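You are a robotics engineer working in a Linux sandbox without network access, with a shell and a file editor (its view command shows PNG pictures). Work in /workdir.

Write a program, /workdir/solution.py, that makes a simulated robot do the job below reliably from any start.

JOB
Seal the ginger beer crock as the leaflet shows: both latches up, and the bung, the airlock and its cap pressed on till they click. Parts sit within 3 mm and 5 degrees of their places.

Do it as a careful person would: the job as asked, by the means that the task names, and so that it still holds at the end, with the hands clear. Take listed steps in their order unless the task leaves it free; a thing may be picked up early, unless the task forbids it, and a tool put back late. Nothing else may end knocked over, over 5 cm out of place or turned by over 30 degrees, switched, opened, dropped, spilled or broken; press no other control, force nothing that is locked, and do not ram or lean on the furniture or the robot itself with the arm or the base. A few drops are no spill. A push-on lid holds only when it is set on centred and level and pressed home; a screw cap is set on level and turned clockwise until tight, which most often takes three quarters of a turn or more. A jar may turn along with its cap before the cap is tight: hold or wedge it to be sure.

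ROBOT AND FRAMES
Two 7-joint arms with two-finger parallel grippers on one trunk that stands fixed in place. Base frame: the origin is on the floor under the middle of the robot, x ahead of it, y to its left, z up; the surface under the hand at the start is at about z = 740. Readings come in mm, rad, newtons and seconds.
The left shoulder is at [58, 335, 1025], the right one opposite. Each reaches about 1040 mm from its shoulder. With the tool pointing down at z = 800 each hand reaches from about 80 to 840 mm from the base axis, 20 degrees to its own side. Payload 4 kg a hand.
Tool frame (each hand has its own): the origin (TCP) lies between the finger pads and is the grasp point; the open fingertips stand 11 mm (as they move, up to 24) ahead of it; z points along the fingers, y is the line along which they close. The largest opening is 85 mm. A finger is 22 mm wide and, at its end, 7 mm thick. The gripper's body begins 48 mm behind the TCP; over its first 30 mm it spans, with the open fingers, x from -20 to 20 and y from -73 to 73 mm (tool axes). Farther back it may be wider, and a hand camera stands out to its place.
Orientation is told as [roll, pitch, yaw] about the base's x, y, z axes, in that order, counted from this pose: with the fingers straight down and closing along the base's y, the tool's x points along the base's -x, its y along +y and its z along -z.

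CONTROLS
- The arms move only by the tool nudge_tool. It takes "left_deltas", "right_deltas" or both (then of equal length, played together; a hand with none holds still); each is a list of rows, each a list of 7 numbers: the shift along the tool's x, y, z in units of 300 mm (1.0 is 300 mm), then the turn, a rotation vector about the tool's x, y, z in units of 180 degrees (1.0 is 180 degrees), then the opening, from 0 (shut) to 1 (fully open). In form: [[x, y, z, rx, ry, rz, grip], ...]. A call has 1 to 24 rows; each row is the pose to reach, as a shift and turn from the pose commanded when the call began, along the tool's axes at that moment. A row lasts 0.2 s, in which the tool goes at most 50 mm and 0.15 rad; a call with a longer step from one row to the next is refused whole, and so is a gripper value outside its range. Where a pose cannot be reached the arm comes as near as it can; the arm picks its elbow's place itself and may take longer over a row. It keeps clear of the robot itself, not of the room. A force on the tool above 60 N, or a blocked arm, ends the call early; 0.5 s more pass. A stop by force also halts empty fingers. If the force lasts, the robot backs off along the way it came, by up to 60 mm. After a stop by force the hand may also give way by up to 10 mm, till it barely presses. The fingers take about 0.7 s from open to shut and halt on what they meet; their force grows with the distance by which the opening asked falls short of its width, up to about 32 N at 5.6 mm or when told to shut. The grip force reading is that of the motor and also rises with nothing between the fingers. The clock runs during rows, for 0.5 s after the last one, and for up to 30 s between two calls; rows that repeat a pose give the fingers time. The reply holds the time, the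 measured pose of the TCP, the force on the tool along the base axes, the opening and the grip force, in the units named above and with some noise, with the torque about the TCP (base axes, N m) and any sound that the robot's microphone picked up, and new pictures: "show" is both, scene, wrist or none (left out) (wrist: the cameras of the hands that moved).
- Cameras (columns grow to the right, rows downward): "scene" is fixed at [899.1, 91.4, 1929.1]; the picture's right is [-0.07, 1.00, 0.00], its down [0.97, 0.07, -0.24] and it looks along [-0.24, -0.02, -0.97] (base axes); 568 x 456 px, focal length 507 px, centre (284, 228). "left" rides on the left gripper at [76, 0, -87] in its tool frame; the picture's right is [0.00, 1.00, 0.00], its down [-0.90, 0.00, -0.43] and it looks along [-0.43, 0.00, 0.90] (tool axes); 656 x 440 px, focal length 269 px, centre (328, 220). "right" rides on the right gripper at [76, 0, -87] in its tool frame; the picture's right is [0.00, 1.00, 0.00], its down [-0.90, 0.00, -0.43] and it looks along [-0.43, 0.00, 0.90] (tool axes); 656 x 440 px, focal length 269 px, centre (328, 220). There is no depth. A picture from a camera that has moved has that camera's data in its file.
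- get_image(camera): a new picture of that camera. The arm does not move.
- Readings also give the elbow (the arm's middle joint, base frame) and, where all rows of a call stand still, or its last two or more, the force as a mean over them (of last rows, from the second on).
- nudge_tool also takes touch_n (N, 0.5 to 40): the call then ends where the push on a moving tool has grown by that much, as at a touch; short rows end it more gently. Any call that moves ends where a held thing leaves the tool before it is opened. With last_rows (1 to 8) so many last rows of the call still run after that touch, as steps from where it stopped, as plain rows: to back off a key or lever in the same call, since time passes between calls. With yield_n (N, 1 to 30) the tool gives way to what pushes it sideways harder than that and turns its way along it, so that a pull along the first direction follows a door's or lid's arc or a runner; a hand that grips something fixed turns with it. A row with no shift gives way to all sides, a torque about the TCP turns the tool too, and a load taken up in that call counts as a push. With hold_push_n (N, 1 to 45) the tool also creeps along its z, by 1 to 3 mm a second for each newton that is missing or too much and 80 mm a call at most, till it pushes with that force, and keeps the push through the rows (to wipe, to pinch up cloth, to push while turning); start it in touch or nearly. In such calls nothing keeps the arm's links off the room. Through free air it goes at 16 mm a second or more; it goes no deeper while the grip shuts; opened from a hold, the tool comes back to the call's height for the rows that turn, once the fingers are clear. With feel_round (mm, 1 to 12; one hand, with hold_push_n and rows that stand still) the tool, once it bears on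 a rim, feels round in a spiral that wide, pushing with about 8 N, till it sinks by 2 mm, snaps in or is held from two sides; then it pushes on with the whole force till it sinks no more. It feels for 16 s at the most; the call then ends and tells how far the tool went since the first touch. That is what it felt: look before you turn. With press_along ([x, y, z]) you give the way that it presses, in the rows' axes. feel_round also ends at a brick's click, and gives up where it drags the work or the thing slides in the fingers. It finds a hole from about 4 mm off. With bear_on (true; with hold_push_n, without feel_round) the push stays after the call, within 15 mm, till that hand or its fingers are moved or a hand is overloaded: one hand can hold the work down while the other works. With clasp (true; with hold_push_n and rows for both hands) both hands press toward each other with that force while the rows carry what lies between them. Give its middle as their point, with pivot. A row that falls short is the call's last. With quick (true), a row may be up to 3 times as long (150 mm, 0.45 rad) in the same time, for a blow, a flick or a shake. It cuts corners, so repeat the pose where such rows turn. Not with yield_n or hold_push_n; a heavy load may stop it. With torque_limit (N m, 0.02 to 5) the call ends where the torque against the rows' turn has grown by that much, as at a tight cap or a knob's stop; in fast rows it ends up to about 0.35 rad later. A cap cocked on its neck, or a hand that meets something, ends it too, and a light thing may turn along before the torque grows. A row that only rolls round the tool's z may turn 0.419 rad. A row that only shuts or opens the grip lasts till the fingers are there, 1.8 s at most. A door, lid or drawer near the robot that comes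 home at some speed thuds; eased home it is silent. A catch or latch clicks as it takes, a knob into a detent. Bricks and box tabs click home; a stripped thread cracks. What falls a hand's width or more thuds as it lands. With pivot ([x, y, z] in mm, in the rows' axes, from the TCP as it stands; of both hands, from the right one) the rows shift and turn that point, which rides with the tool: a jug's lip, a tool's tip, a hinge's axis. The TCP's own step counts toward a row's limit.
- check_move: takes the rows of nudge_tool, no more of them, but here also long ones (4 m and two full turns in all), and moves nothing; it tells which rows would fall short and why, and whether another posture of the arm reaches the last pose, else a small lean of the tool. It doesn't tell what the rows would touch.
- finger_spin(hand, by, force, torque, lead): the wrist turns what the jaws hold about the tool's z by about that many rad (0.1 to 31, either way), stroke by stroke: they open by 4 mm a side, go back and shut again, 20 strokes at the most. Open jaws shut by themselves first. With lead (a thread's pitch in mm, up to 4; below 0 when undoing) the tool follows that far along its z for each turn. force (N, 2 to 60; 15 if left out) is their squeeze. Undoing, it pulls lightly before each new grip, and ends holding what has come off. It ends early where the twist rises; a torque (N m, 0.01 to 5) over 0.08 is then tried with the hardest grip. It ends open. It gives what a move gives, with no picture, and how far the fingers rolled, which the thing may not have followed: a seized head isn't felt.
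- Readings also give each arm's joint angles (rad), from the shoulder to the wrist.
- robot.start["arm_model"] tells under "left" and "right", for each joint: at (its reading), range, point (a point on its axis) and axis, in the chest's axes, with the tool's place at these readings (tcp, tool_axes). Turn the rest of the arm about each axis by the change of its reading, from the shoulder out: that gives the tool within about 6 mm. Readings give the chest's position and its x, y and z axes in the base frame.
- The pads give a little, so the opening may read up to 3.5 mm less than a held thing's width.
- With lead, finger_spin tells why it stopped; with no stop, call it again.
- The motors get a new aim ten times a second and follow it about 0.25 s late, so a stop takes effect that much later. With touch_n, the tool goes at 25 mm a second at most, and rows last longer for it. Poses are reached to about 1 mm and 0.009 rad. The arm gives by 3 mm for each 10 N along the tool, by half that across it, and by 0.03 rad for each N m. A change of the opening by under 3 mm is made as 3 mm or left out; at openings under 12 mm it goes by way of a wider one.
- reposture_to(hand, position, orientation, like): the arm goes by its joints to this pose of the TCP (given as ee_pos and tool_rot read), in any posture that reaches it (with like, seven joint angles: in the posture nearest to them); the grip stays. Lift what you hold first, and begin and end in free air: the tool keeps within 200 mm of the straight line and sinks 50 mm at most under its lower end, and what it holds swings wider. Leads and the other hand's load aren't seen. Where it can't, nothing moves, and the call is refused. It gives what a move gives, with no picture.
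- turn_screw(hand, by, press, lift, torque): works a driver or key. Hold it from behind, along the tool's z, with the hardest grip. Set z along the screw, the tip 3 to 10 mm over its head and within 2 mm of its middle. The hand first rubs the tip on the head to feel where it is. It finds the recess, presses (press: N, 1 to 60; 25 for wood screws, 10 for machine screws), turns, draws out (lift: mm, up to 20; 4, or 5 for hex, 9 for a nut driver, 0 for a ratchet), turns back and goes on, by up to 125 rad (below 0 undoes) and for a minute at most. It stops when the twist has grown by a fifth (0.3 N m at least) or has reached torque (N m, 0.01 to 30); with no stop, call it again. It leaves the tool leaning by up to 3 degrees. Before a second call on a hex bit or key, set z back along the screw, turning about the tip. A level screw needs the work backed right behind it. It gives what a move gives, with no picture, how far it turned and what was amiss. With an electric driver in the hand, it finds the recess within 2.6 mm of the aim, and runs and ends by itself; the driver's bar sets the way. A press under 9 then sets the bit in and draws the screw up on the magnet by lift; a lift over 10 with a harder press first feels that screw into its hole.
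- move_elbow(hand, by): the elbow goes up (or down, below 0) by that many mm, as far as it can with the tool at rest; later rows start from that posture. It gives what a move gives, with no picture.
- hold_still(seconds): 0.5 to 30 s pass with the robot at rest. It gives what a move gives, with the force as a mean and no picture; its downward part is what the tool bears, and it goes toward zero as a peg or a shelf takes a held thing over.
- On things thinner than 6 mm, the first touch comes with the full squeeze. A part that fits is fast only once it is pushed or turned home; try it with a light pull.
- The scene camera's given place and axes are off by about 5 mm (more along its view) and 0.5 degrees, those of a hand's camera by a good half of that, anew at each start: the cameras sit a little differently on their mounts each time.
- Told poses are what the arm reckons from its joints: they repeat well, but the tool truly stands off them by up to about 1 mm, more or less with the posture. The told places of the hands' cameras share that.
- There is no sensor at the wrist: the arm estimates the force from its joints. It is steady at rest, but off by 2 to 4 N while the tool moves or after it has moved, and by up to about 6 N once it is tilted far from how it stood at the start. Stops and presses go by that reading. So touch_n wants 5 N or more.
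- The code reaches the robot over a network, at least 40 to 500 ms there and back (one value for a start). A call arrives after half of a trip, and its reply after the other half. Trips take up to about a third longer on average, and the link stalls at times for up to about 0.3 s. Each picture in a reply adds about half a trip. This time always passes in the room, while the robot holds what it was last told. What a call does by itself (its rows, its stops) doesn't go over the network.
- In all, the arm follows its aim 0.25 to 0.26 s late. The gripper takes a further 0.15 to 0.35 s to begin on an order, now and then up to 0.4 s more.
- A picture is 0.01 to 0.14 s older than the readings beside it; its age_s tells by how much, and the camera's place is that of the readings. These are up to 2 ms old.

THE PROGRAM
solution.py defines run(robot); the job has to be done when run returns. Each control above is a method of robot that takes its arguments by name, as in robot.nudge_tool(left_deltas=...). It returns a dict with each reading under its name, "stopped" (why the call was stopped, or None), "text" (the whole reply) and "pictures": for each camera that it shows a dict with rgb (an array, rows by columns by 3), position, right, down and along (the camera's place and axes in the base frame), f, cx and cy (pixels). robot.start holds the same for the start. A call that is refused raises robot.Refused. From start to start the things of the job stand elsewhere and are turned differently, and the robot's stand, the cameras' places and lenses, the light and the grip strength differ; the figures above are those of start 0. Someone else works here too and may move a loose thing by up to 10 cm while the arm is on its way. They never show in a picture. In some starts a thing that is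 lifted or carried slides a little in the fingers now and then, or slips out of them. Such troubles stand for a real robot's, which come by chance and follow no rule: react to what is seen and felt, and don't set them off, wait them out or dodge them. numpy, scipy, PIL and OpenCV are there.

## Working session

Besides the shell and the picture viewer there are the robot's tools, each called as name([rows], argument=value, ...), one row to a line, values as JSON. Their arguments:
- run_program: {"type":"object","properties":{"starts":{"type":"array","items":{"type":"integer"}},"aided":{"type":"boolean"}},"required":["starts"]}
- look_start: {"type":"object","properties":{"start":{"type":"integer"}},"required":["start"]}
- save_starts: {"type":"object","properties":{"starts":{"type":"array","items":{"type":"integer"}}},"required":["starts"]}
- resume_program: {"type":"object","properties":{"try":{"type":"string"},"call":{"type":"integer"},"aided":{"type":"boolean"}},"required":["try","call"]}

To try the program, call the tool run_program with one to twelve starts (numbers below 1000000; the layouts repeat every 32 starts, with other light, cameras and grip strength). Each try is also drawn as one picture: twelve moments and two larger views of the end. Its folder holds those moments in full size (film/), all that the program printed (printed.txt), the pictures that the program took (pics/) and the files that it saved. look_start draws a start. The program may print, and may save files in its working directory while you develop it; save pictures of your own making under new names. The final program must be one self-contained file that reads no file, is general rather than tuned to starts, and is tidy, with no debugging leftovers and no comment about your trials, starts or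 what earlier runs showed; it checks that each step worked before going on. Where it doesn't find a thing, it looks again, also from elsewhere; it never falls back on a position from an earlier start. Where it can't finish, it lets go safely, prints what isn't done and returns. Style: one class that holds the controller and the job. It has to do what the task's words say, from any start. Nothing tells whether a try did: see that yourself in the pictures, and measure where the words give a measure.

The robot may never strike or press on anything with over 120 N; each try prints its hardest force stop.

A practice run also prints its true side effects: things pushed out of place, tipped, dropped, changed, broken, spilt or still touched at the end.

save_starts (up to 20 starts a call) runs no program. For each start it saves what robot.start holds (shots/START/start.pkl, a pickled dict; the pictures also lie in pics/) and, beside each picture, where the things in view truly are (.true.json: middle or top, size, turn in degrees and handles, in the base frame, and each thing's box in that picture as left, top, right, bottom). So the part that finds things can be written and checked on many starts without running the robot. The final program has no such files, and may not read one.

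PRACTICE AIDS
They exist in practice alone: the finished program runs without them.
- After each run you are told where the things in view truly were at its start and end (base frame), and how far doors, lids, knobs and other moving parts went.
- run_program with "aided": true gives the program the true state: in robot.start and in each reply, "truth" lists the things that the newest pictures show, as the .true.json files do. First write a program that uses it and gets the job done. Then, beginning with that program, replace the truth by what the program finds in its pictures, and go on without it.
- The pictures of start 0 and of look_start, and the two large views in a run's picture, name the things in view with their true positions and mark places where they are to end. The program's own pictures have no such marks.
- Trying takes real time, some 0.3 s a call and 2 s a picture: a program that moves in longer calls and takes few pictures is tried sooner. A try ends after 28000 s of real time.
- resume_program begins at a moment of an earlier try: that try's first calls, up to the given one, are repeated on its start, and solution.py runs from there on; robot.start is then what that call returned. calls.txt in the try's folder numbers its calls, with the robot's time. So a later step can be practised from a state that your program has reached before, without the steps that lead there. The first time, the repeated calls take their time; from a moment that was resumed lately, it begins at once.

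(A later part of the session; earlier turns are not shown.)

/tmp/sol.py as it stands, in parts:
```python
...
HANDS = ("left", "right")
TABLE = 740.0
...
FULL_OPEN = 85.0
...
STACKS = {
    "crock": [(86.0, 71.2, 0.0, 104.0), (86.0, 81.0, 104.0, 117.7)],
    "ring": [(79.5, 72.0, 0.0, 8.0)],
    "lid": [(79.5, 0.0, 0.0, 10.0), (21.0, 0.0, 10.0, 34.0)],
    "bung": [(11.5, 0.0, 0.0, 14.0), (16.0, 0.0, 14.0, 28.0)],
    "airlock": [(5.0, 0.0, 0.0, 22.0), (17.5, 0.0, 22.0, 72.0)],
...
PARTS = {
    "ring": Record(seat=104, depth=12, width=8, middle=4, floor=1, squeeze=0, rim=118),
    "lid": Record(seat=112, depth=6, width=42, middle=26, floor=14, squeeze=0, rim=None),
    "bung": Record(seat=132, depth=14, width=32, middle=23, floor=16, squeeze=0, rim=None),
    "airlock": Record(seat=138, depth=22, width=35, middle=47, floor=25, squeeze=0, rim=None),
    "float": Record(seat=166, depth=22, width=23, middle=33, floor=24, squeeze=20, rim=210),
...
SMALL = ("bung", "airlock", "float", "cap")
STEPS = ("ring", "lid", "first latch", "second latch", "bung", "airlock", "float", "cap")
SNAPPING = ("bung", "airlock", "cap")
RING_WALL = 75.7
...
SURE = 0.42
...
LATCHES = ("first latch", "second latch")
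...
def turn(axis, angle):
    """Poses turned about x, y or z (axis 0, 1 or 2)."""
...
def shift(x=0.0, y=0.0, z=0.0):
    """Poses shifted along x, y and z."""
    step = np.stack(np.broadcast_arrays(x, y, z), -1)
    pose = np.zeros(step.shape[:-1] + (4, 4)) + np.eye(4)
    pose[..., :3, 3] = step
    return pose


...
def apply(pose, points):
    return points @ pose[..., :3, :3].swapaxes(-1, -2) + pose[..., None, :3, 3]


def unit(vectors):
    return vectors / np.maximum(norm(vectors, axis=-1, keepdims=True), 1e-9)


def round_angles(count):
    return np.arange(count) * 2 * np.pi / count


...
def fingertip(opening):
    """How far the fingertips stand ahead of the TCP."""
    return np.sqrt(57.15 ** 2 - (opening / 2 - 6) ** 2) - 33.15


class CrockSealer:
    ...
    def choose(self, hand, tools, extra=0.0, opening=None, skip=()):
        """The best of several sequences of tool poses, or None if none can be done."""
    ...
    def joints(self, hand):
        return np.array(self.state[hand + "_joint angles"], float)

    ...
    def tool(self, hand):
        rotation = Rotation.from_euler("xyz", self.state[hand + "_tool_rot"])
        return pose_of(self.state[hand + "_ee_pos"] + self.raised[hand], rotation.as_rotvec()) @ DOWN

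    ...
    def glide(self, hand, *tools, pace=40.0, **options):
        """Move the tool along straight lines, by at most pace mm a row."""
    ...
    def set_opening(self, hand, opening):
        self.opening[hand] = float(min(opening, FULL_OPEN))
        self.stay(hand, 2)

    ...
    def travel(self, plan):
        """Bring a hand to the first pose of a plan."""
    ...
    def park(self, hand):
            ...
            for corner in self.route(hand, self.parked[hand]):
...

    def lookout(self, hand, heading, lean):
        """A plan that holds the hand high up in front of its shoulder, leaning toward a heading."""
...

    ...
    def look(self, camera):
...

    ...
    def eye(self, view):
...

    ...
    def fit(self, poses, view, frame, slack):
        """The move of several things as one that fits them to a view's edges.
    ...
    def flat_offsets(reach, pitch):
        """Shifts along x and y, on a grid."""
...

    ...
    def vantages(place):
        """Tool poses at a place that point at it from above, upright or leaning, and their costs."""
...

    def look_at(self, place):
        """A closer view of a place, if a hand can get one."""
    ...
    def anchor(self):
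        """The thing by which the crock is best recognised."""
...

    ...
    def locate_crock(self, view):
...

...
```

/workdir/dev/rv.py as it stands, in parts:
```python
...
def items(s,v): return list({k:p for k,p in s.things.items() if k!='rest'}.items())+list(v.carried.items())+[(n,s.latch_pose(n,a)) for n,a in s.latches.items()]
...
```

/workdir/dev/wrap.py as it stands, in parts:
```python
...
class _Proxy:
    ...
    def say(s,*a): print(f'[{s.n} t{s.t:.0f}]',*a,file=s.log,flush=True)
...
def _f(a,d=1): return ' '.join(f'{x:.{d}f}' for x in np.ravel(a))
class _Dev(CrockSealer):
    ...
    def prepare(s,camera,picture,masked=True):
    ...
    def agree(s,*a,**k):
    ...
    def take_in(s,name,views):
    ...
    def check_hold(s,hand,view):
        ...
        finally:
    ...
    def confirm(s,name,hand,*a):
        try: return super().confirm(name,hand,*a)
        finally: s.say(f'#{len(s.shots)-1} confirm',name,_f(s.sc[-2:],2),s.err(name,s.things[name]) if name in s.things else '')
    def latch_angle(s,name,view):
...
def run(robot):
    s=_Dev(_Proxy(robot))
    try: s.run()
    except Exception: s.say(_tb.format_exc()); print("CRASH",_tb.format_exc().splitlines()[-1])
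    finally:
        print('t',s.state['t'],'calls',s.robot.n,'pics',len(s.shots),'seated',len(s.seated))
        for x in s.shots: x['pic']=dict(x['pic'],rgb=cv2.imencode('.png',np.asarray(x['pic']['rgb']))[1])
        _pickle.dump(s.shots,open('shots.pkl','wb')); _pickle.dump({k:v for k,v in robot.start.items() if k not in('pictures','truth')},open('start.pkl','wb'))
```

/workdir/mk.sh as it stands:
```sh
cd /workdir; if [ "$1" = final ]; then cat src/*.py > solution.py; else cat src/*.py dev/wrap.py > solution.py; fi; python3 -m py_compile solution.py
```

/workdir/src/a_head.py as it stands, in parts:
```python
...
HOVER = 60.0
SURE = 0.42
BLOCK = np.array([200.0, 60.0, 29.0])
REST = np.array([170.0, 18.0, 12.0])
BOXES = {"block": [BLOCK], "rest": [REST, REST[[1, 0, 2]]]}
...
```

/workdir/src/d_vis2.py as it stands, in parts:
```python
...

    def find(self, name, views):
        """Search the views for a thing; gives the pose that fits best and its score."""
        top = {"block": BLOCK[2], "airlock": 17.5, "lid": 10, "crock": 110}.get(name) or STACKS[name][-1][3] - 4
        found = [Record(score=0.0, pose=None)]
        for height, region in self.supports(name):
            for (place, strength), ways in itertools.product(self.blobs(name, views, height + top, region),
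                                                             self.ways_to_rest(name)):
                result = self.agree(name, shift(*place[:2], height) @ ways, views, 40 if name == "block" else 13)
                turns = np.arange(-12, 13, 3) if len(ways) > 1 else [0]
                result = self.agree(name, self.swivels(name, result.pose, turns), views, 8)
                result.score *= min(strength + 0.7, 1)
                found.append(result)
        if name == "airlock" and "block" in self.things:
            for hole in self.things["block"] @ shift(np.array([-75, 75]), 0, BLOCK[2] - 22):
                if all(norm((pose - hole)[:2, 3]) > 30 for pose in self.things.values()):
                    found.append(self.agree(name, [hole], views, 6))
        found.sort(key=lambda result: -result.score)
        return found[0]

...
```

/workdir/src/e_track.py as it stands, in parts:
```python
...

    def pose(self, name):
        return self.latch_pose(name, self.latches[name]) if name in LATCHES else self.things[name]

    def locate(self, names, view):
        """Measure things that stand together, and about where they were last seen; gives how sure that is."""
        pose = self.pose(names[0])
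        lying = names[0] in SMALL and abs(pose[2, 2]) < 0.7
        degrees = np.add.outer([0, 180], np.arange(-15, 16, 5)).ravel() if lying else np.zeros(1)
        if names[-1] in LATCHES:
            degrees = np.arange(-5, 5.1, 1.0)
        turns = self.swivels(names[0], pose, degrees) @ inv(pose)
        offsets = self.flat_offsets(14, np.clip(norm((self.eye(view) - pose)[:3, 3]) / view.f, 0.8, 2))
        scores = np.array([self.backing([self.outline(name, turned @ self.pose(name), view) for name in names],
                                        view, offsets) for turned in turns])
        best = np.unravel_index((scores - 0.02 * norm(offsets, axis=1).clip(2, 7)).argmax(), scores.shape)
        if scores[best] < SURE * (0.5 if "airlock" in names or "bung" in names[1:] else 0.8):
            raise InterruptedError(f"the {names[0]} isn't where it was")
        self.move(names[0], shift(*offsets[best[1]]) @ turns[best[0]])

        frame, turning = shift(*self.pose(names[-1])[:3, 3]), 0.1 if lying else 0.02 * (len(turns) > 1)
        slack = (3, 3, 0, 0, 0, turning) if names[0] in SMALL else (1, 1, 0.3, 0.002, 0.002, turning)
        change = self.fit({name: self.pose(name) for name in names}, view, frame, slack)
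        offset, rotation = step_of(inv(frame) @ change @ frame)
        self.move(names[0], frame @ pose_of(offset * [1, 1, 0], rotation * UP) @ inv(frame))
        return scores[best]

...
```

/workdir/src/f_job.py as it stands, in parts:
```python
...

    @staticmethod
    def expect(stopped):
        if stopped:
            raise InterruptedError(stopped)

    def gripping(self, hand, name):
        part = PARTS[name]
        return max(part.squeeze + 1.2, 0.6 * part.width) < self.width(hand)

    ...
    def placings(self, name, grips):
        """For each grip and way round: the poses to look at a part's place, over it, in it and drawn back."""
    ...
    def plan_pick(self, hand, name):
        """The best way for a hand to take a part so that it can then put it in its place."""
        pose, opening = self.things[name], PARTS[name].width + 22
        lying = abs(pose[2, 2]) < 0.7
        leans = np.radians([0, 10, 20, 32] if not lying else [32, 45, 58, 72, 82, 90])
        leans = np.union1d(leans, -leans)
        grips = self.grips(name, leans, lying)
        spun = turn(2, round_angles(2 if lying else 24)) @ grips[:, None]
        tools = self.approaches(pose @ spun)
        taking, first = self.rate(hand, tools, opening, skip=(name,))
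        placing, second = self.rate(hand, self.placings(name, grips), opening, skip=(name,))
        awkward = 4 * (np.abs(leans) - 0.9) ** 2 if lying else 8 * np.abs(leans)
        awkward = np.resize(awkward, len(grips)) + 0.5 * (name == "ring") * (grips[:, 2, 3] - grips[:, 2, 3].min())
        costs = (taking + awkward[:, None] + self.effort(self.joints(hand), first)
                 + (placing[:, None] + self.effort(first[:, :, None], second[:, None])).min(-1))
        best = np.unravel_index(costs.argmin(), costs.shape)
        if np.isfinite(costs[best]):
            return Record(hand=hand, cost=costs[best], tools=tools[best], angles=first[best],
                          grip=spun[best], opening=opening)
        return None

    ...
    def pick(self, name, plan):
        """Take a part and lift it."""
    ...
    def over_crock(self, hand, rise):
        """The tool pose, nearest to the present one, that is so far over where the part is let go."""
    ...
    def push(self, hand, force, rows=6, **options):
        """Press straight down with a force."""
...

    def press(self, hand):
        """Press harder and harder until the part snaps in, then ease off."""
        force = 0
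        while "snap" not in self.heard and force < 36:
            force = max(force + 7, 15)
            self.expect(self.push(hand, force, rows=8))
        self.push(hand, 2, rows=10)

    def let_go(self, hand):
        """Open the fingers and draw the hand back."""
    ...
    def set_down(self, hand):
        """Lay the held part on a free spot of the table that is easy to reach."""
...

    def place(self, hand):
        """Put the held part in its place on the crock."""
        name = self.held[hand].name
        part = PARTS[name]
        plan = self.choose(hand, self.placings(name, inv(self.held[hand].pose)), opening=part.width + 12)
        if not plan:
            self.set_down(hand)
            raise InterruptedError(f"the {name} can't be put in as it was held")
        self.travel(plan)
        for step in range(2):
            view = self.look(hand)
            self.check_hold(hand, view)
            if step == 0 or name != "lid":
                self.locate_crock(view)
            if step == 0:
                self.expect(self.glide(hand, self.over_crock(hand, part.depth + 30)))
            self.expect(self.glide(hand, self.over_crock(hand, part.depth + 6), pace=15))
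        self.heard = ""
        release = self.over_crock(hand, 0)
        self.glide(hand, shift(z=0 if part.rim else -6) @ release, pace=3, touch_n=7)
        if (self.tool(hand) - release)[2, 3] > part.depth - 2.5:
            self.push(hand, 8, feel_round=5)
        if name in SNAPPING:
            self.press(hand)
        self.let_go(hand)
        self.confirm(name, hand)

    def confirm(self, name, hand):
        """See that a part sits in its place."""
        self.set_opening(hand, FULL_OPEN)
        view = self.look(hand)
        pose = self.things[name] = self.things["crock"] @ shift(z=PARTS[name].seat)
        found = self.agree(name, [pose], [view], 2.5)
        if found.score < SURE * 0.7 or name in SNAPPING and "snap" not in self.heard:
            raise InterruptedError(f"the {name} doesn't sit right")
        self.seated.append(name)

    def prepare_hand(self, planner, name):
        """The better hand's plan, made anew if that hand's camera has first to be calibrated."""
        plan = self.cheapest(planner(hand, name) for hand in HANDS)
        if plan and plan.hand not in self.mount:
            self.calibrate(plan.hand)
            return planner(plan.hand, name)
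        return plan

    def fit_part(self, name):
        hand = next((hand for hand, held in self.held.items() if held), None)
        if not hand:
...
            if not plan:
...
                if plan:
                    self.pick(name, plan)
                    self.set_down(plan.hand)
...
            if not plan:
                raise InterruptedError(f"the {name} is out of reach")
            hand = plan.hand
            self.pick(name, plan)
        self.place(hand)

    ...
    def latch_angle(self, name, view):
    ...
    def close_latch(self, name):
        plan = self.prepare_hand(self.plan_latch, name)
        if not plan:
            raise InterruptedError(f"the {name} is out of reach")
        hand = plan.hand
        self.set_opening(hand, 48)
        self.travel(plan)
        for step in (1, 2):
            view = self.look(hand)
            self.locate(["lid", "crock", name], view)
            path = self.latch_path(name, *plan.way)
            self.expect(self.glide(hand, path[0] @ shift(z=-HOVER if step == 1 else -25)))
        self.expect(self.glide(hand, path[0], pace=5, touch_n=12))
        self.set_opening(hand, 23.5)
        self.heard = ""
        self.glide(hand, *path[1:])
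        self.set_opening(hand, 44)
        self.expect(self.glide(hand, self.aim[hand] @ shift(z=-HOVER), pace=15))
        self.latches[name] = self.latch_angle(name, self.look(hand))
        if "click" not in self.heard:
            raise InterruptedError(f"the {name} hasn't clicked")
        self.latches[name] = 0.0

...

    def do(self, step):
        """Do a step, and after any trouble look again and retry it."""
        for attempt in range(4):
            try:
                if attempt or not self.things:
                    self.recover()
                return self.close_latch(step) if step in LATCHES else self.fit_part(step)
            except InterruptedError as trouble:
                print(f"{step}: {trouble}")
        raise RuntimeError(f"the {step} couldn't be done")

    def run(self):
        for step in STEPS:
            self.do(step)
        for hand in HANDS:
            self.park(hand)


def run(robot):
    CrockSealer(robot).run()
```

```bash
cd /workdir && python3 - <<'E'
from dev.ed import *
rep('''        offsets = self.flat_offsets(14, np.clip(norm((self.eye(view) - pose)[:3, 3]) / view.f, 0.8, 2))
''','''        sight = (self.pose(names[-1]) - self.eye(view))[:3, 3]
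        steep = -unit(sight)[2] > 0.5
        offsets = self.flat_offsets(14, np.clip(norm(sight) / view.f, 0.8, 2))
        heading = turn(2, np.arctan2(sight[1], sight[0]))
        offsets = apply(heading, offsets if steep or names[0] in SMALL else offsets[offsets[:, 0] == 0])
''')
rep('''        frame, turning = shift(*self.pose(names[-1])[:3, 3]), 0.1 if lying else 0.02 * (len(turns) > 1)
        slack = (3, 3, 0, 0, 0, turning) if names[0] in SMALL else (1, 1, 0.3, 0.002, 0.002, turning)
''','''        frame, turning = shift(*self.pose(names[-1])[:3, 3]) @ heading, 0.1 if lying else 0.02 * (len(turns) > 1)
        slack = (3, 3, 0, 0, 0, turning) if names[0] in SMALL else (steep, 1, 0.3, 0.002, 0.002, turning)
''')
rep('''"""Measure things that stand together, and about where they were last seen; gives how sure that is."""''','''"""Measure things that stand together, about where they were last seen; gives how sure that is.

        A view from the side doesn't tell how far away the crock is.
        """''')
rep('''        awkward = np.resize(awkward, len(grips)) + 0.5''','''        awkward = awkward + 3 * (lying & (leans < 0))
        awkward = np.resize(awkward, len(grips)) + 0.5''')

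fn('survey','''
    def survey(self, wanted):
        """Look over the table for all that isn't in a hand; look closer for the crock and what is wanted."""
        first = not self.things
        views = [self.prepare(*item) for item in self.robot.start["pictures"].items()] if first else []
        for hand in HANDS:
            self.travel(self.lookout(hand, 0.0, 0.6))
            views.append(self.look(hand))
            self.travel(self.lookout(hand, 0.0, 0.0))
            self.parked[hand] = self.joints(hand)
        views.append(self.look("scene"))
        in_hand = [held.name for held in self.held.values() if held]
        loose = [name for name in ("lid", "ring", "block", "cap", "float", "bung", "airlock")
                 if name not in self.seated + in_hand]
        before = {name: self.things.pop(name) for name in loose if name in self.things}
        scores = {name: self.take_in(name, views) for name in ["leaflet"] * (not self.surveyed) + [self.anchor()] + loose}
        self.surveyed |= scores.get("leaflet", 0) > SURE
        for name in scores:
            if name in (wanted, self.anchor(), "leaflet"):
                self.search(name, views, scores[name])
            elif name in before and scores[name] < SURE:
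                self.things[name] = before[name]
        self.surveyed = True

    def search(self, name, views, score):
        """Add closer views, of where a thing seems to be and then of the whole table, until it is found."""
        tour = [np.array([x, y, TABLE]) for x in (550, 800) for y in (0, -330, 330)]
        visited = []
        while score < SURE and tour and len(visited) < 10:
            place = self.things[name][:3, 3] if name in self.things else None
            if place is None or any(norm(place - other) < 50 for other in visited):
                place = tour.pop(0)
            visited.append(place)
            views += self.look_at(place)
            score = self.take_in(name, views)
        if score < SURE * 0.7 and name != "leaflet":
            raise InterruptedError(f"the {name} isn't to be seen")
''')
rep('''        if name == "airlock" and "block" in self.things:
            for hole''','''        if name in self.fallen and name not in SMALL:
            found += [self.agree(name, self.leanings(result.pose), views, 8) for result in found[1:]]
        if name in self.fallen and name not in self.seated:
            seat = self.seat(name)
            ways = shift(z=np.arange(0, 9, 2)) @ seat if name in SMALL else self.leanings(seat)
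            found.append(self.agree(name, ways, views, 3 if name in SMALL else 14))
        if name == "airlock" and "block" in self.things:
            for hole''')
rep('''    def find(self, name, views):''','''    @staticmethod
    def leanings(pose):
        """The pose of a level ring or lid, and those in which one side of it is propped up."""
        tilts, ways = np.radians([2, 4, 6, 9, 12, 16, 21])[:, None], turn(2, round_angles(12))
        leaning = shift(z=RING_WALL * np.sin(tilts)) @ ways @ turn(1, tilts) @ inv(ways)
        return pose @ np.concatenate([np.eye(4)[None], leaning.reshape(-1, 4, 4)])

    def find(self, name, views):''')
rep('''    def pose(self, name):''','''    def seat(self, name):
        return self.things["crock"] @ shift(z=PARTS[name].seat)

    def pose(self, name):''')

fn('place','''
    def place(self, hand):
        """Put the held part in its place on the crock."""
        name = self.held[hand].name
        part = PARTS[name]
        plan = self.choose(hand, self.placings(name, inv(self.held[hand].pose)), opening=part.width + 12)
        if not plan:
            self.set_down(hand)
            raise InterruptedError(f"the {name} can't be put in as it was held")
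        self.travel(plan)
        for _ in range(3):
            for step in range(2):
                view = self.look(hand)
                self.check_hold(hand, view)
                if step == 0 or name != "lid":
                    self.locate_crock(view)
                if step == 0:
                    self.expect(self.glide(hand, self.over_crock(hand, part.depth + 30)))
                self.expect(self.glide(hand, self.over_crock(hand, part.depth + 6), pace=15))
            if self.insert(hand):
                self.fallen.add(name)
                self.let_go(hand)
                return
            self.expect(self.glide(hand, shift(z=25) @ self.aim[hand], pace=10) or self.glide(hand, plan.tools[0]))
        self.fallen.add(name)
        self.set_down(hand)
        raise InterruptedError(f"the {name} doesn't go in")

    def insert(self, hand):
        """Lower the held part into its place and press it if it snaps; gives whether it went in."""
        name = self.held[hand].name
        part, release = PARTS[name], self.over_crock(hand, 0)

        def entered():
            if not self.gripping(hand, name):
                raise InterruptedError(f"the {name} has slipped out")
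            return (self.tool(hand) - self.over_crock(hand, 0))[2, 3] < part.depth - 2.5

        self.heard = ""
        self.glide(hand, shift(z=0 if part.rim else -6) @ release, pace=3, touch_n=7)
        if not entered() and not part.rim:
            self.push(hand, 8, feel_round=5)
        if entered() and name in SNAPPING and not self.press(hand):
            self.check_hold(hand, self.look(hand))
        return "snap" in self.heard or entered()

    def press_home(self, name):
        """Press with the fingertips on a part that stands loose in its place."""
        opening = 2 * STACKS[name][-1][0] - 9 if name == "airlock" else 0
        top = self.things[name] @ [0, 0, STACKS[name][-1][3], 1]
        tools, costs = self.vantages(top[:3])
        tools = tools @ shift(z=-fingertip(opening))
        ways = np.stack([shift(z=90) @ tools, shift(z=10) @ tools, shift(z=-8) @ tools], 1)
        plan = self.prepare_hand(lambda hand, _: self.choose(hand, ways, 10 * costs, opening, skip=SMALL), name)
        if not plan:
            raise InterruptedError(f"the {name} is out of reach")
        hand = plan.hand
        self.set_opening(hand, opening)
        self.travel(plan)
        self.locate_crock(self.look(hand))
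        aside = shift(*(self.things["crock"][:2, 3] - top[:2]))
        self.expect(self.glide(hand, aside @ plan.tools[1], pace=20))
        self.heard = ""
        self.glide(hand, aside @ shift(z=-6) @ plan.tools[2], pace=3, touch_n=7)
        self.press(hand)
        sunk = (self.tool(hand) @ [0, 0, fingertip(opening), 1])[2] - STACKS[name][-1][3] - self.seat(name)[2, 3]
        self.expect(self.glide(hand, plan.tools[0], pace=20))
        if "snap" not in self.heard and sunk > 2.5:
            raise InterruptedError(f"the {name} doesn't snap in")
        return hand
''')
fn('press','''
    def press(self, hand):
        """Press harder and harder until the part snaps in, then ease off; gives whether it did."""
        for force in (15, 22, 29, 36):
            if "snap" not in self.heard:
                self.expect(self.push(hand, force, rows=8))
        self.push(hand, 2, rows=10)
        return "snap" in self.heard
''')
fn('confirm','''
    def confirm(self, name, hand):
        """See that a part sits in its place."""
        self.set_opening(hand, FULL_OPEN)
        view = self.look(hand)
        if name in SMALL:
            found = self.agree(name, shift(z=np.array([0, 0, 12, 24])) @ self.seat(name), [view], 3)
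            right = "snap" in self.heard or found.index == 0 and found.score > SURE * 0.7
        else:
            found = self.agree(name, self.leanings(self.seat(name)), [view], 4)
            pose = self.fit({name: found.pose}, view, found.pose, (2, 2, 1, 0.02, 0.02, 0)) @ found.pose
            right = found.score > SURE and norm(pose[:2, 2]) < 0.03 and abs((pose - self.seat(name))[2, 3]) < 3.5
            self.dbg = [found.score, np.degrees(norm(pose[:2, 2])), *(pose - self.seat(name))[:3, 3]]
        if not right:
            raise InterruptedError(f"the {name} doesn't sit right")
        self.things[name] = self.seat(name)
        self.seated.append(name)
''')
fn('fit_part','''
    def fetch(self, name):
        """Take a part so that it can be put in its place, laying it down anew if need be; gives the hand."""
        for _ in range(3):
            plan = self.prepare_hand(self.plan_pick, name)
            if plan:
                self.pick(name, plan)
                return plan.hand
            plan = self.prepare_hand(self.plan_fetch, name)
            if not plan:
                break
            self.pick(name, plan)
            self.set_down(plan.hand)
        raise InterruptedError(f"the {name} is out of reach")

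    def in_place(self, name):
        """Whether a part that isn't held seems to have dropped into its place."""
        offset = inv(self.seat(name)) @ self.things[name]
        return norm(offset[:2, 3]) < 5 and offset[2, 3] < 9 and offset[2, 2] > np.cos(0.05)

    def fit_part(self, name):
        hand = next((hand for hand, held in self.held.items() if held), None)
        self.heard = ""
        if not hand and name not in self.things:
            raise InterruptedError(f"the {name} hasn't been seen yet")
        if hand or not self.in_place(name):
            hand = hand or self.fetch(name)
            self.place(hand)
        if name in SNAPPING and "snap" not in self.heard:
            hand = self.press_home(name)
        self.confirm(name, hand or self.look_at(self.seat(name)[:3, 3])[0].camera)
''')
rep('''        self.latches[name] = self.latch_angle(name, self.look(hand))
        if "click" not in self.heard:
            raise InterruptedError(f"the {name} hasn't clicked")
        self.latches[name] = 0.0''','''        before, self.latches[name] = self.latches[name], self.latch_angle(name, self.look(hand))
        if "click" not in self.heard and max(before, self.latches[name]) > 0.3:
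            raise InterruptedError(f"the {name} hasn't clicked")
        self.latches[name] = 0.0''')
fn('recover','''
    def recover(self, step):
        """Get clear of the work, see what is still in the hands and look at everything again."""
        for hand, held in self.held.items():
            if held and not self.gripping(hand, held.name):
                self.fallen.add(held.name)
                self.held[hand] = None
            if self.tool(hand)[2, 3] < TABLE + 270:
                self.glide(hand, shift(z=60) @ self.aim[hand], pace=20)
        self.survey(step)
''')
fn('do','''
    def do(self, step):
        """Do a step, and after any trouble look again and retry it; gives whether it was done."""
        for attempt in range(ATTEMPTS):
            try:
                if attempt or not self.things:
                    self.recover(step)
                if step in LATCHES:
                    self.close_latch(step)
                else:
                    self.fit_part(step)
                return True
            except (InterruptedError, self.robot.Refused) as trouble:
                print(f"{step}: {trouble}")
        return False

    def stand_clear(self):
        """Lay down whatever is held and take both hands away."""
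        for hand in sorted(HANDS, key=lambda hand: not self.held[hand]):
            for _ in range(3):
                try:
                    if self.held[hand] and self.gripping(hand, self.held[hand].name):
                        self.set_down(hand)
                    self.held[hand] = None
                    self.park(hand)
                    break
                except (InterruptedError, self.robot.Refused):
                    self.glide(hand, shift(z=40) @ self.aim[hand], pace=20)
''')
fn('run','''
    def run(self):
        left = list(STEPS)
        while left and self.do(left[0]):
            left.pop(0)
        self.stand_clear()
        print("Not done: " + ", ".join(left) + "." if left else "The crock is sealed.")

''')
rep('''SURE = 0.42
''','''SURE = 0.42
ATTEMPTS = 3
''')
s=open('dev/wrap.py').read()
s=s.replace("""confirm',name,_f(s.sc[-2:],2),""","""confirm',name,_f(s.sc[-1:] if name in SMALL else s.dbg,2),""")
s=s.replace("""        print('t',s.state['t'],'calls',s.robot.n,'pics',len(s.shots),'seated',len(s.seated))""","""        s.say('END cpu',_time.process_time())""")
open('dev/wrap.py','w').write(s)
E
tail -12 src/f_job.py; sh mk.sh
```

```text
                    self.glide(hand, shift(z=40) @ self.aim[hand], pace=20)

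    def run(self):
        left = list(STEPS)
        while left and self.do(left[0]):
            left.pop(0)
        self.stand_clear()
        print("Not done: " + ", ".join(left) + "." if left else "The crock is sealed.")


def run(robot):
    CrockSealer(robot).run()
```

run_program(starts=[3,4,8,1,5,16,0,6], aided=true)

```text
start 3: the program ran to its end; ended at 569 s after 294 calls; force stops 0; side effects: none; picture: runs/019_start3/film.png
truly, at the start (base frame, mm): stoneware crock middle [544.0, 28.0, 799.0], turned 144.0 degrees; sealing ring middle [602.0, -363.0, 756.0], turned -118.0 degrees; crock lid middle [696.0, 312.0, 757.0], turned -162.0 degrees; airlock float middle [677.0, -153.0, 787.0], turned -92.0 degrees; rubber bung middle [627.0, -151.0, 783.0], turned -92.0 degrees; airlock middle [837.0, -264.0, 757.0], turned -127.0 degrees; airlock cap middle [722.0, -154.0, 776.0], turned -92.0 degrees; right crock latch middle [443.0, 102.0, 821.0], turned to 100.0 degrees (shut 0.0, open 100.0); left crock latch middle [645.0, -45.0, 821.0], turned to 100.0 degrees (shut 0.0, open 100.0); wooden parts block middle [702.0, -154.0, 754.0], turned -92.0 degrees; wooden cross rest middle [602.0, -363.0, 746.0], turned -118.0 degrees
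truly, at the end (base frame, mm): stoneware crock middle [574.0, 86.0, 799.0], turned 146.0 degrees; sealing ring middle [573.0, 86.0, 848.0], turned -38.0 degrees; crock lid middle [572.0, 86.0, 869.0], turned -163.0 degrees; airlock float middle [572.0, 85.0, 925.0], turned -61.0 degrees; rubber bung middle [572.0, 86.0, 886.0], turned -77.0 degrees; airlock middle [573.0, 86.0, 915.0], turned -166.0 degrees; airlock cap middle [574.0, 86.0, 946.0], turned -62.0 degrees; right crock latch middle [500.0, 137.0, 859.0], turned to -0.0 degrees (shut 0.0, open 100.0)
truly, parts that move: right crock latch turns from 0 (shut) to 100 (open) degrees: 100 at the start, -0 to 100 on the way, -0 at the end; left crock latch turns from 0 (shut) to 100 (open) degrees: 100 at the start, -0 to 100 on the way, -0 at the end
ring: the crock isn't where it was
airlock: stopped in row 4 (right hand): the held thing left the tool; the commanded pose is now the measured one
airlock: the airlock has slipped out
The crock is sealed.

start 4: the program ran to its end; ended at 453 s after 296 calls; force stops 0; side effects: none; picture: runs/019_start4/film.png
truly, at the start (base frame, mm): stoneware crock middle [578.0, 25.0, 799.0], turned -146.0 degrees; sealing ring middle [665.0, -329.0, 756.0], turned -99.0 degrees; crock lid middle [570.0, 271.0, 757.0], turned 168.0 degrees; airlock float middle [667.0, -153.0, 787.0], turned -94.0 degrees; rubber bung middle [617.0, -150.0, 783.0], turned -94.0 degrees; airlock middle [906.0, -283.0, 757.0], turned -92.0 degrees; airlock cap middle [712.0, -156.0, 776.0], turned -94.0 degrees; left crock latch middle [682.0, 94.0, 821.0], turned to 100.0 degrees (shut 0.0, open 100.0); right crock latch middle [475.0, -44.0, 821.0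], turned to 100.0 degrees (shut 0.0, open 100.0); leaflet middle [864.0, 135.0, 873.0], turned -100.0 degrees; wooden parts block middle [692.0, -155.0, 754.0], turned -94.0 degrees; wooden cross rest middle [665.0, -329.0, 746.0], turned -99.0 degrees
truly, at the end (base frame, mm): stoneware crock middle [581.0, 29.0, 799.0], turned -147.0 degrees; sealing ring middle [582.0, 28.0, 848.0], turned -50.0 degrees; crock lid middle [582.0, 30.0, 869.0], turned 136.0 degrees; airlock float middle [583.0, 32.0, 925.0], turned -79.0 degrees; rubber bung middle [582.0, 30.0, 886.0], turned -78.0 degrees; airlock middle [583.0, 30.0, 915.0], turned -180.0 degrees; airlock cap middle [583.0, 31.0, 946.0], turned -64.0 degrees; right crock latch middle [507.0, -20.0, 859.0], turned to -0.0 degrees (shut 0.0, open 100.0)
truly, parts that move: left crock latch turns from 0 (shut) to 100 (open) degrees: 100 at the start, -0 to 100 on the way, -0 at the end; right crock latch turns from 0 (shut) to 100 (open) degrees: 100 at the start, -0 to 100 on the way, -0 at the end
lid: the lid isn't where it was
airlock: the airlock is out of reach
The crock is sealed.

start 8: the program ran to its end; ended at 434 s after 289 calls; force stops 0; side effects: none; picture: runs/019_start8/film.png
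truly, at the start (base frame, mm): stoneware crock middle [583.0, -132.0, 799.0], turned 82.0 degrees; sealing ring middle [737.0, -508.0, 756.0], turned -82.0 degrees; crock lid middle [637.0, 222.0, 757.0], turned 169.0 degrees; airlock float middle [721.0, -299.0, 787.0], turned -102.0 degrees; rubber bung middle [672.0, -289.0, 783.0], turned -102.0 degrees; airlock middle [773.0, -137.0, 757.0], turned -67.0 degrees; airlock cap middle [765.0, -308.0, 776.0], turned -102.0 degrees; right crock latch middle [600.0, -9.0, 821.0], turned to 100.0 degrees (shut 0.0, open 100.0); left crock latch middle [566.0, -256.0, 821.0], turned to 100.0 degrees (shut 0.0, open 100.0)
truly, at the end (base frame, mm): stoneware crock middle [585.0, -132.0, 799.0], turned 82.0 degrees; sealing ring middle [584.0, -132.0, 848.0], turned -39.0 degrees; crock lid middle [582.0, -132.0, 869.0], turned 123.0 degrees; airlock float middle [580.0, -131.0, 925.0], turned -71.0 degrees; rubber bung middle [582.0, -132.0, 886.0], turned -83.0 degrees; airlock middle [582.0, -132.0, 914.0], turned 149.0 degrees; airlock cap middle [582.0, -131.0, 946.0], turned -72.0 degrees; left crock latch middle [572.0, -220.0, 859.0], turned to -0.0 degrees (shut 0.0, open 100.0); right crock latch middle [597.0, -44.0, 859.0], turned to -0.0 degrees (shut 0.0, open 100.0)
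truly, parts that move: right crock latch turns from 0 (shut) to 100 (open) degrees: 100 at the start, -0 to 100 on the way, -0 at the end; left crock latch turns from 0 (shut) to 100 (open) degrees: 100 at the start, -0 to 100 on the way, -0 at the end
airlock: the airlock is out of reach
The crock is sealed.

start 1: the program ran to its end; ended at 379 s after 260 calls; force stops 0; side effects: none; picture: runs/019_start1/film.png
truly, at the start (base frame, mm): stoneware crock middle [603.0, 56.0, 799.0], turned -2.0 degrees; sealing ring middle [687.0, -477.0, 756.0], turned -74.0 degrees; crock lid middle [609.0, 299.0, 757.0], turned -131.0 degrees; airlock float middle [771.0, -270.0, 787.0], turned -82.0 degrees; rubber bung middle [721.0, -278.0, 783.0], turned -82.0 degrees; airlock middle [699.0, -92.0, 757.0], turned 22.0 degrees; airlock cap middle [815.0, -264.0, 776.0], turned -82.0 degrees; left crock latch middle [478.0, 60.0, 821.0], turned to 100.0 degrees (shut 0.0, open 100.0); wooden parts block middle [795.0, -267.0, 754.0], turned -82.0 degrees; wooden cross rest middle [687.0, -477.0, 746.0], turned -74.0 degrees; right crock latch middle [728.0, 52.0, 821.0], turned to 100.0 degrees (shut 0.0, open 100.0)
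truly, at the end (base frame, mm): stoneware crock middle [606.0, 55.0, 799.0], turned -1.0 degrees; sealing ring middle [605.0, 55.0, 848.0], turned 16.0 degrees; crock lid middle [607.0, 54.0, 869.0], turned -176.0 degrees; airlock float middle [606.0, 55.0, 925.0], turned -55.0 degrees; rubber bung middle [607.0, 54.0, 886.0], turned -43.0 degrees; airlock middle [607.0, 54.0, 914.0], turned -180.0 degrees; airlock cap middle [607.0, 54.0, 946.0], turned -52.0 degrees; left crock latch middle [518.0, 57.0, 859.0], turned to -0.0 degrees (shut 0.0, open 100.0)
truly, parts that move: left crock latch turns from 0 (shut) to 100 (open) degrees: 100 at the start, -0 to 100 on the way, -0 at the end; right crock latch turns from 0 (shut) to 100 (open) degrees: 100 at the start, -0 to 100 on the way, -0 at the end
airlock: the fingers missed the airlock
The crock is sealed.

start 5: the program ran to its end; ended at 350 s after 226 calls; force stops 0; side effects: none; picture: runs/019_start5/film.png
truly, at the start (base frame, mm): stoneware crock middle [595.0, -16.0, 799.0], turned -104.0 degrees; sealing ring middle [699.0, 458.0, 756.0], turned 60.0 degrees; crock lid middle [674.0, -275.0, 757.0], turned -81.0 degrees; airlock float middle [705.0, 216.0, 787.0], turned 128.0 degrees; rubber bung middle [744.0, 247.0, 783.0], turned 128.0 degrees; airlock middle [523.0, 219.0, 757.0], turned -50.0 degrees; airlock cap middle [669.0, 189.0, 776.0], turned 128.0 degrees; right crock latch middle [565.0, -138.0, 821.0], turned to 100.0 degrees (shut 0.0, open 100.0); left crock latch middle [624.0, 105.0, 821.0], turned to 100.0 degrees (shut 0.0, open 100.0); leaflet middle [347.0, 70.0, 873.0], turned 89.0 degrees; wooden parts block middle [685.0, 201.0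, 754.0], turned 128.0 degrees; wooden cross rest middle [699.0, 458.0, 746.0], turned 60.0 degrees
truly, at the end (base frame, mm): stoneware crock middle [595.0, -16.0, 799.0], turned -102.0 degrees; crock lid middle [596.0, -15.0, 869.0], turned -59.0 degrees; rubber bung middle [596.0, -15.0, 886.0], turned 93.0 degrees; airlock middle [596.0, -14.0, 914.0], turned 104.0 degrees; airlock cap middle [596.0, -14.0, 946.0], turned 113.0 degrees; leaflet middle [347.0, 70.0, 873.0], turned 89.0 degrees; right crock latch middle [576.0, -103.0, 859.0], turned to -0.0 degrees (shut 0.0, open 100.0); left crock latch middle [613.0, 70.0, 859.0], turned to -0.0 degrees (shut 0.0, open 100.0)
truly, parts that move: right crock latch turns from 0 (shut) to 100 (open) degrees: 100 at the start, -0 to 100 on the way, -0 at the end; left crock latch turns from 0 (shut) to 100 (open) degrees: 100 at the start, -0 to 100 on the way, -0 at the end
The crock is sealed.

start 16: the program ran to its end; ended at 361 s after 236 calls; force stops 0; side effects: none; picture: runs/019_start16/film.png
truly, at the start (base frame, mm): stoneware crock middle [675.0, -19.0, 799.0], turned 109.0 degrees; sealing ring middle [838.0, -443.0, 756.0], turned -84.0 degrees; crock lid middle [639.0, 241.0, 757.0], turned 9.0 degrees; airlock float middle [630.0, -280.0, 787.0], turned -94.0 degrees; rubber bung middle [580.0, -277.0, 783.0], turned -94.0 degrees; airlock middle [588.0, -196.0, 757.0], turned -1.0 degrees; airlock cap middle [674.0, -284.0, 776.0], turned -94.0 degrees; right crock latch middle [634.0, 98.0, 821.0], turned to 100.0 degrees (shut 0.0, open 100.0); wooden parts block middle [654.0, -282.0, 754.0], turned -94.0 degrees; left crock latch middle [716.0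, -137.0, 821.0], turned to 100.0 degrees (shut 0.0, open 100.0)
truly, at the end (base frame, mm): stoneware crock middle [676.0, -20.0, 799.0], turned 108.0 degrees; sealing ring middle [676.0, -20.0, 848.0], turned -36.0 degrees; crock lid middle [677.0, -20.0, 869.0], turned -22.0 degrees; airlock middle [677.0, -20.0, 914.0], turned -136.0 degrees; airlock cap middle [678.0, -20.0, 946.0], turned -65.0 degrees
truly, parts that move: right crock latch turns from 0 (shut) to 100 (open) degrees: 100 at the start, -0 to 100 on the way, -0 at the end; left crock latch turns from 0 (shut) to 100 (open) degrees: 100 at the start, -0 to 100 on the way, -0 at the end
first latch: the first latch hasn't clicked
The crock is sealed.

start 0: the program ran to its end; ended at 346 s after 228 calls; force stops 0; side effects: none; picture: runs/019_start0/film.png
truly, at the start (base frame, mm): stoneware crock middle [687.0, 41.0, 799.0], turned -57.0 degrees; sealing ring middle [642.0, 502.0, 756.0], turned 60.0 degrees; crock lid middle [629.0, -319.0, 757.0], turned 106.0 degrees; airlock float middle [615.0, 301.0, 787.0], turned 104.0 degrees; rubber bung middle [664.0, 313.0, 783.0], turned 104.0 degrees; airlock middle [487.0, 99.0, 757.0], turned 45.0 degrees; airlock cap middle [572.0, 290.0, 776.0], turned 104.0 degrees; left crock latch middle [620.0, 146.0, 821.0], turned to 100.0 degrees (shut 0.0, open 100.0); wooden parts block middle [591.0, 295.0, 754.0], turned 104.0 degrees; leaflet middle [308.0, 71.0, 873.0], turned 91.0 degrees; wooden cross rest middle [642.0, 502.0, 746.0], turned 60.0 degrees; right crock latch middle [754.0, -64.0, 821.0], turned to 100.0 degrees (shut 0.0, open 100.0)
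truly, at the end (base frame, mm): stoneware crock middle [689.0, 40.0, 799.0], turned -58.0 degrees; crock lid middle [689.0, 40.0, 869.0], turned 106.0 degrees; airlock middle [690.0, 40.0, 914.0], turned 75.0 degrees; airlock cap middle [691.0, 40.0, 946.0], turned 44.0 degrees; leaflet middle [308.0, 71.0, 873.0], turned 91.0 degrees; left crock latch middle [641.0, 115.0, 859.0], turned to -0.0 degrees (shut 0.0, open 100.0); wooden parts block middle [591.0, 295.0, 754.0], turned 104.0 degrees
truly, parts that move: left crock latch turns from 0 (shut) to 100 (open) degrees: 100 at the start, -0 to 100 on the way, -0 at the end; right crock latch turns from 0 (shut) to 100 (open) degrees: 100 at the start, -0 to 100 on the way, -0 at the end
airlock: the fingers missed the airlock
The crock is sealed.

start 6: the program ran to its end; ended at 356 s after 234 calls; force stops 0; side effects: none; picture: runs/019_start6/film.png
truly, at the start (base frame, mm): stoneware crock middle [589.0, 12.0, 799.0], turned 55.0 degrees; sealing ring middle [741.0, -394.0, 756.0], turned -101.0 degrees; crock lid middle [680.0, 353.0, 757.0], turned -46.0 degrees; airlock float middle [749.0, -198.0, 787.0], turned -106.0 degrees; rubber bung middle [701.0, -184.0, 783.0], turned -106.0 degrees; airlock middle [583.0, -198.0, 757.0], turned -49.0 degrees; airlock cap middle [792.0, -211.0, 776.0], turned -106.0 degrees; left crock latch middle [517.0, -90.0, 821.0], turned to 100.0 degrees (shut 0.0, open 100.0); right crock latch middle [661.0, 114.0, 821.0], turned to 100.0 degrees (shut 0.0, open 100.0)
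truly, at the end (base frame, mm): stoneware crock middle [590.0, 12.0, 799.0], turned 55.0 degrees; sealing ring middle [589.0, 12.0, 848.0], turned -71.0 degrees; crock lid middle [591.0, 13.0, 869.0], turned -91.0 degrees; airlock float middle [590.0, 14.0, 925.0], turned -94.0 degrees; airlock middle [591.0, 13.0, 914.0], turned -76.0 degrees; airlock cap middle [591.0, 13.0, 946.0], turned -76.0 degrees; left crock latch middle [540.0, -61.0, 859.0], turned to -0.0 degrees (shut 0.0, open 100.0); right crock latch middle [641.0, 85.0, 859.0], turned to -0.0 degrees (shut 0.0, open 100.0)
truly, parts that move: left crock latch turns from 0 (shut) to 100 (open) degrees: 100 at the start, -0 to 100 on the way, -0 at the end; right crock latch turns from 0 (shut) to 100 (open) degrees: 100 at the start, -0 to 100 on the way, -0 at the end
float: the float doesn't sit right
The crock is sealed.
```

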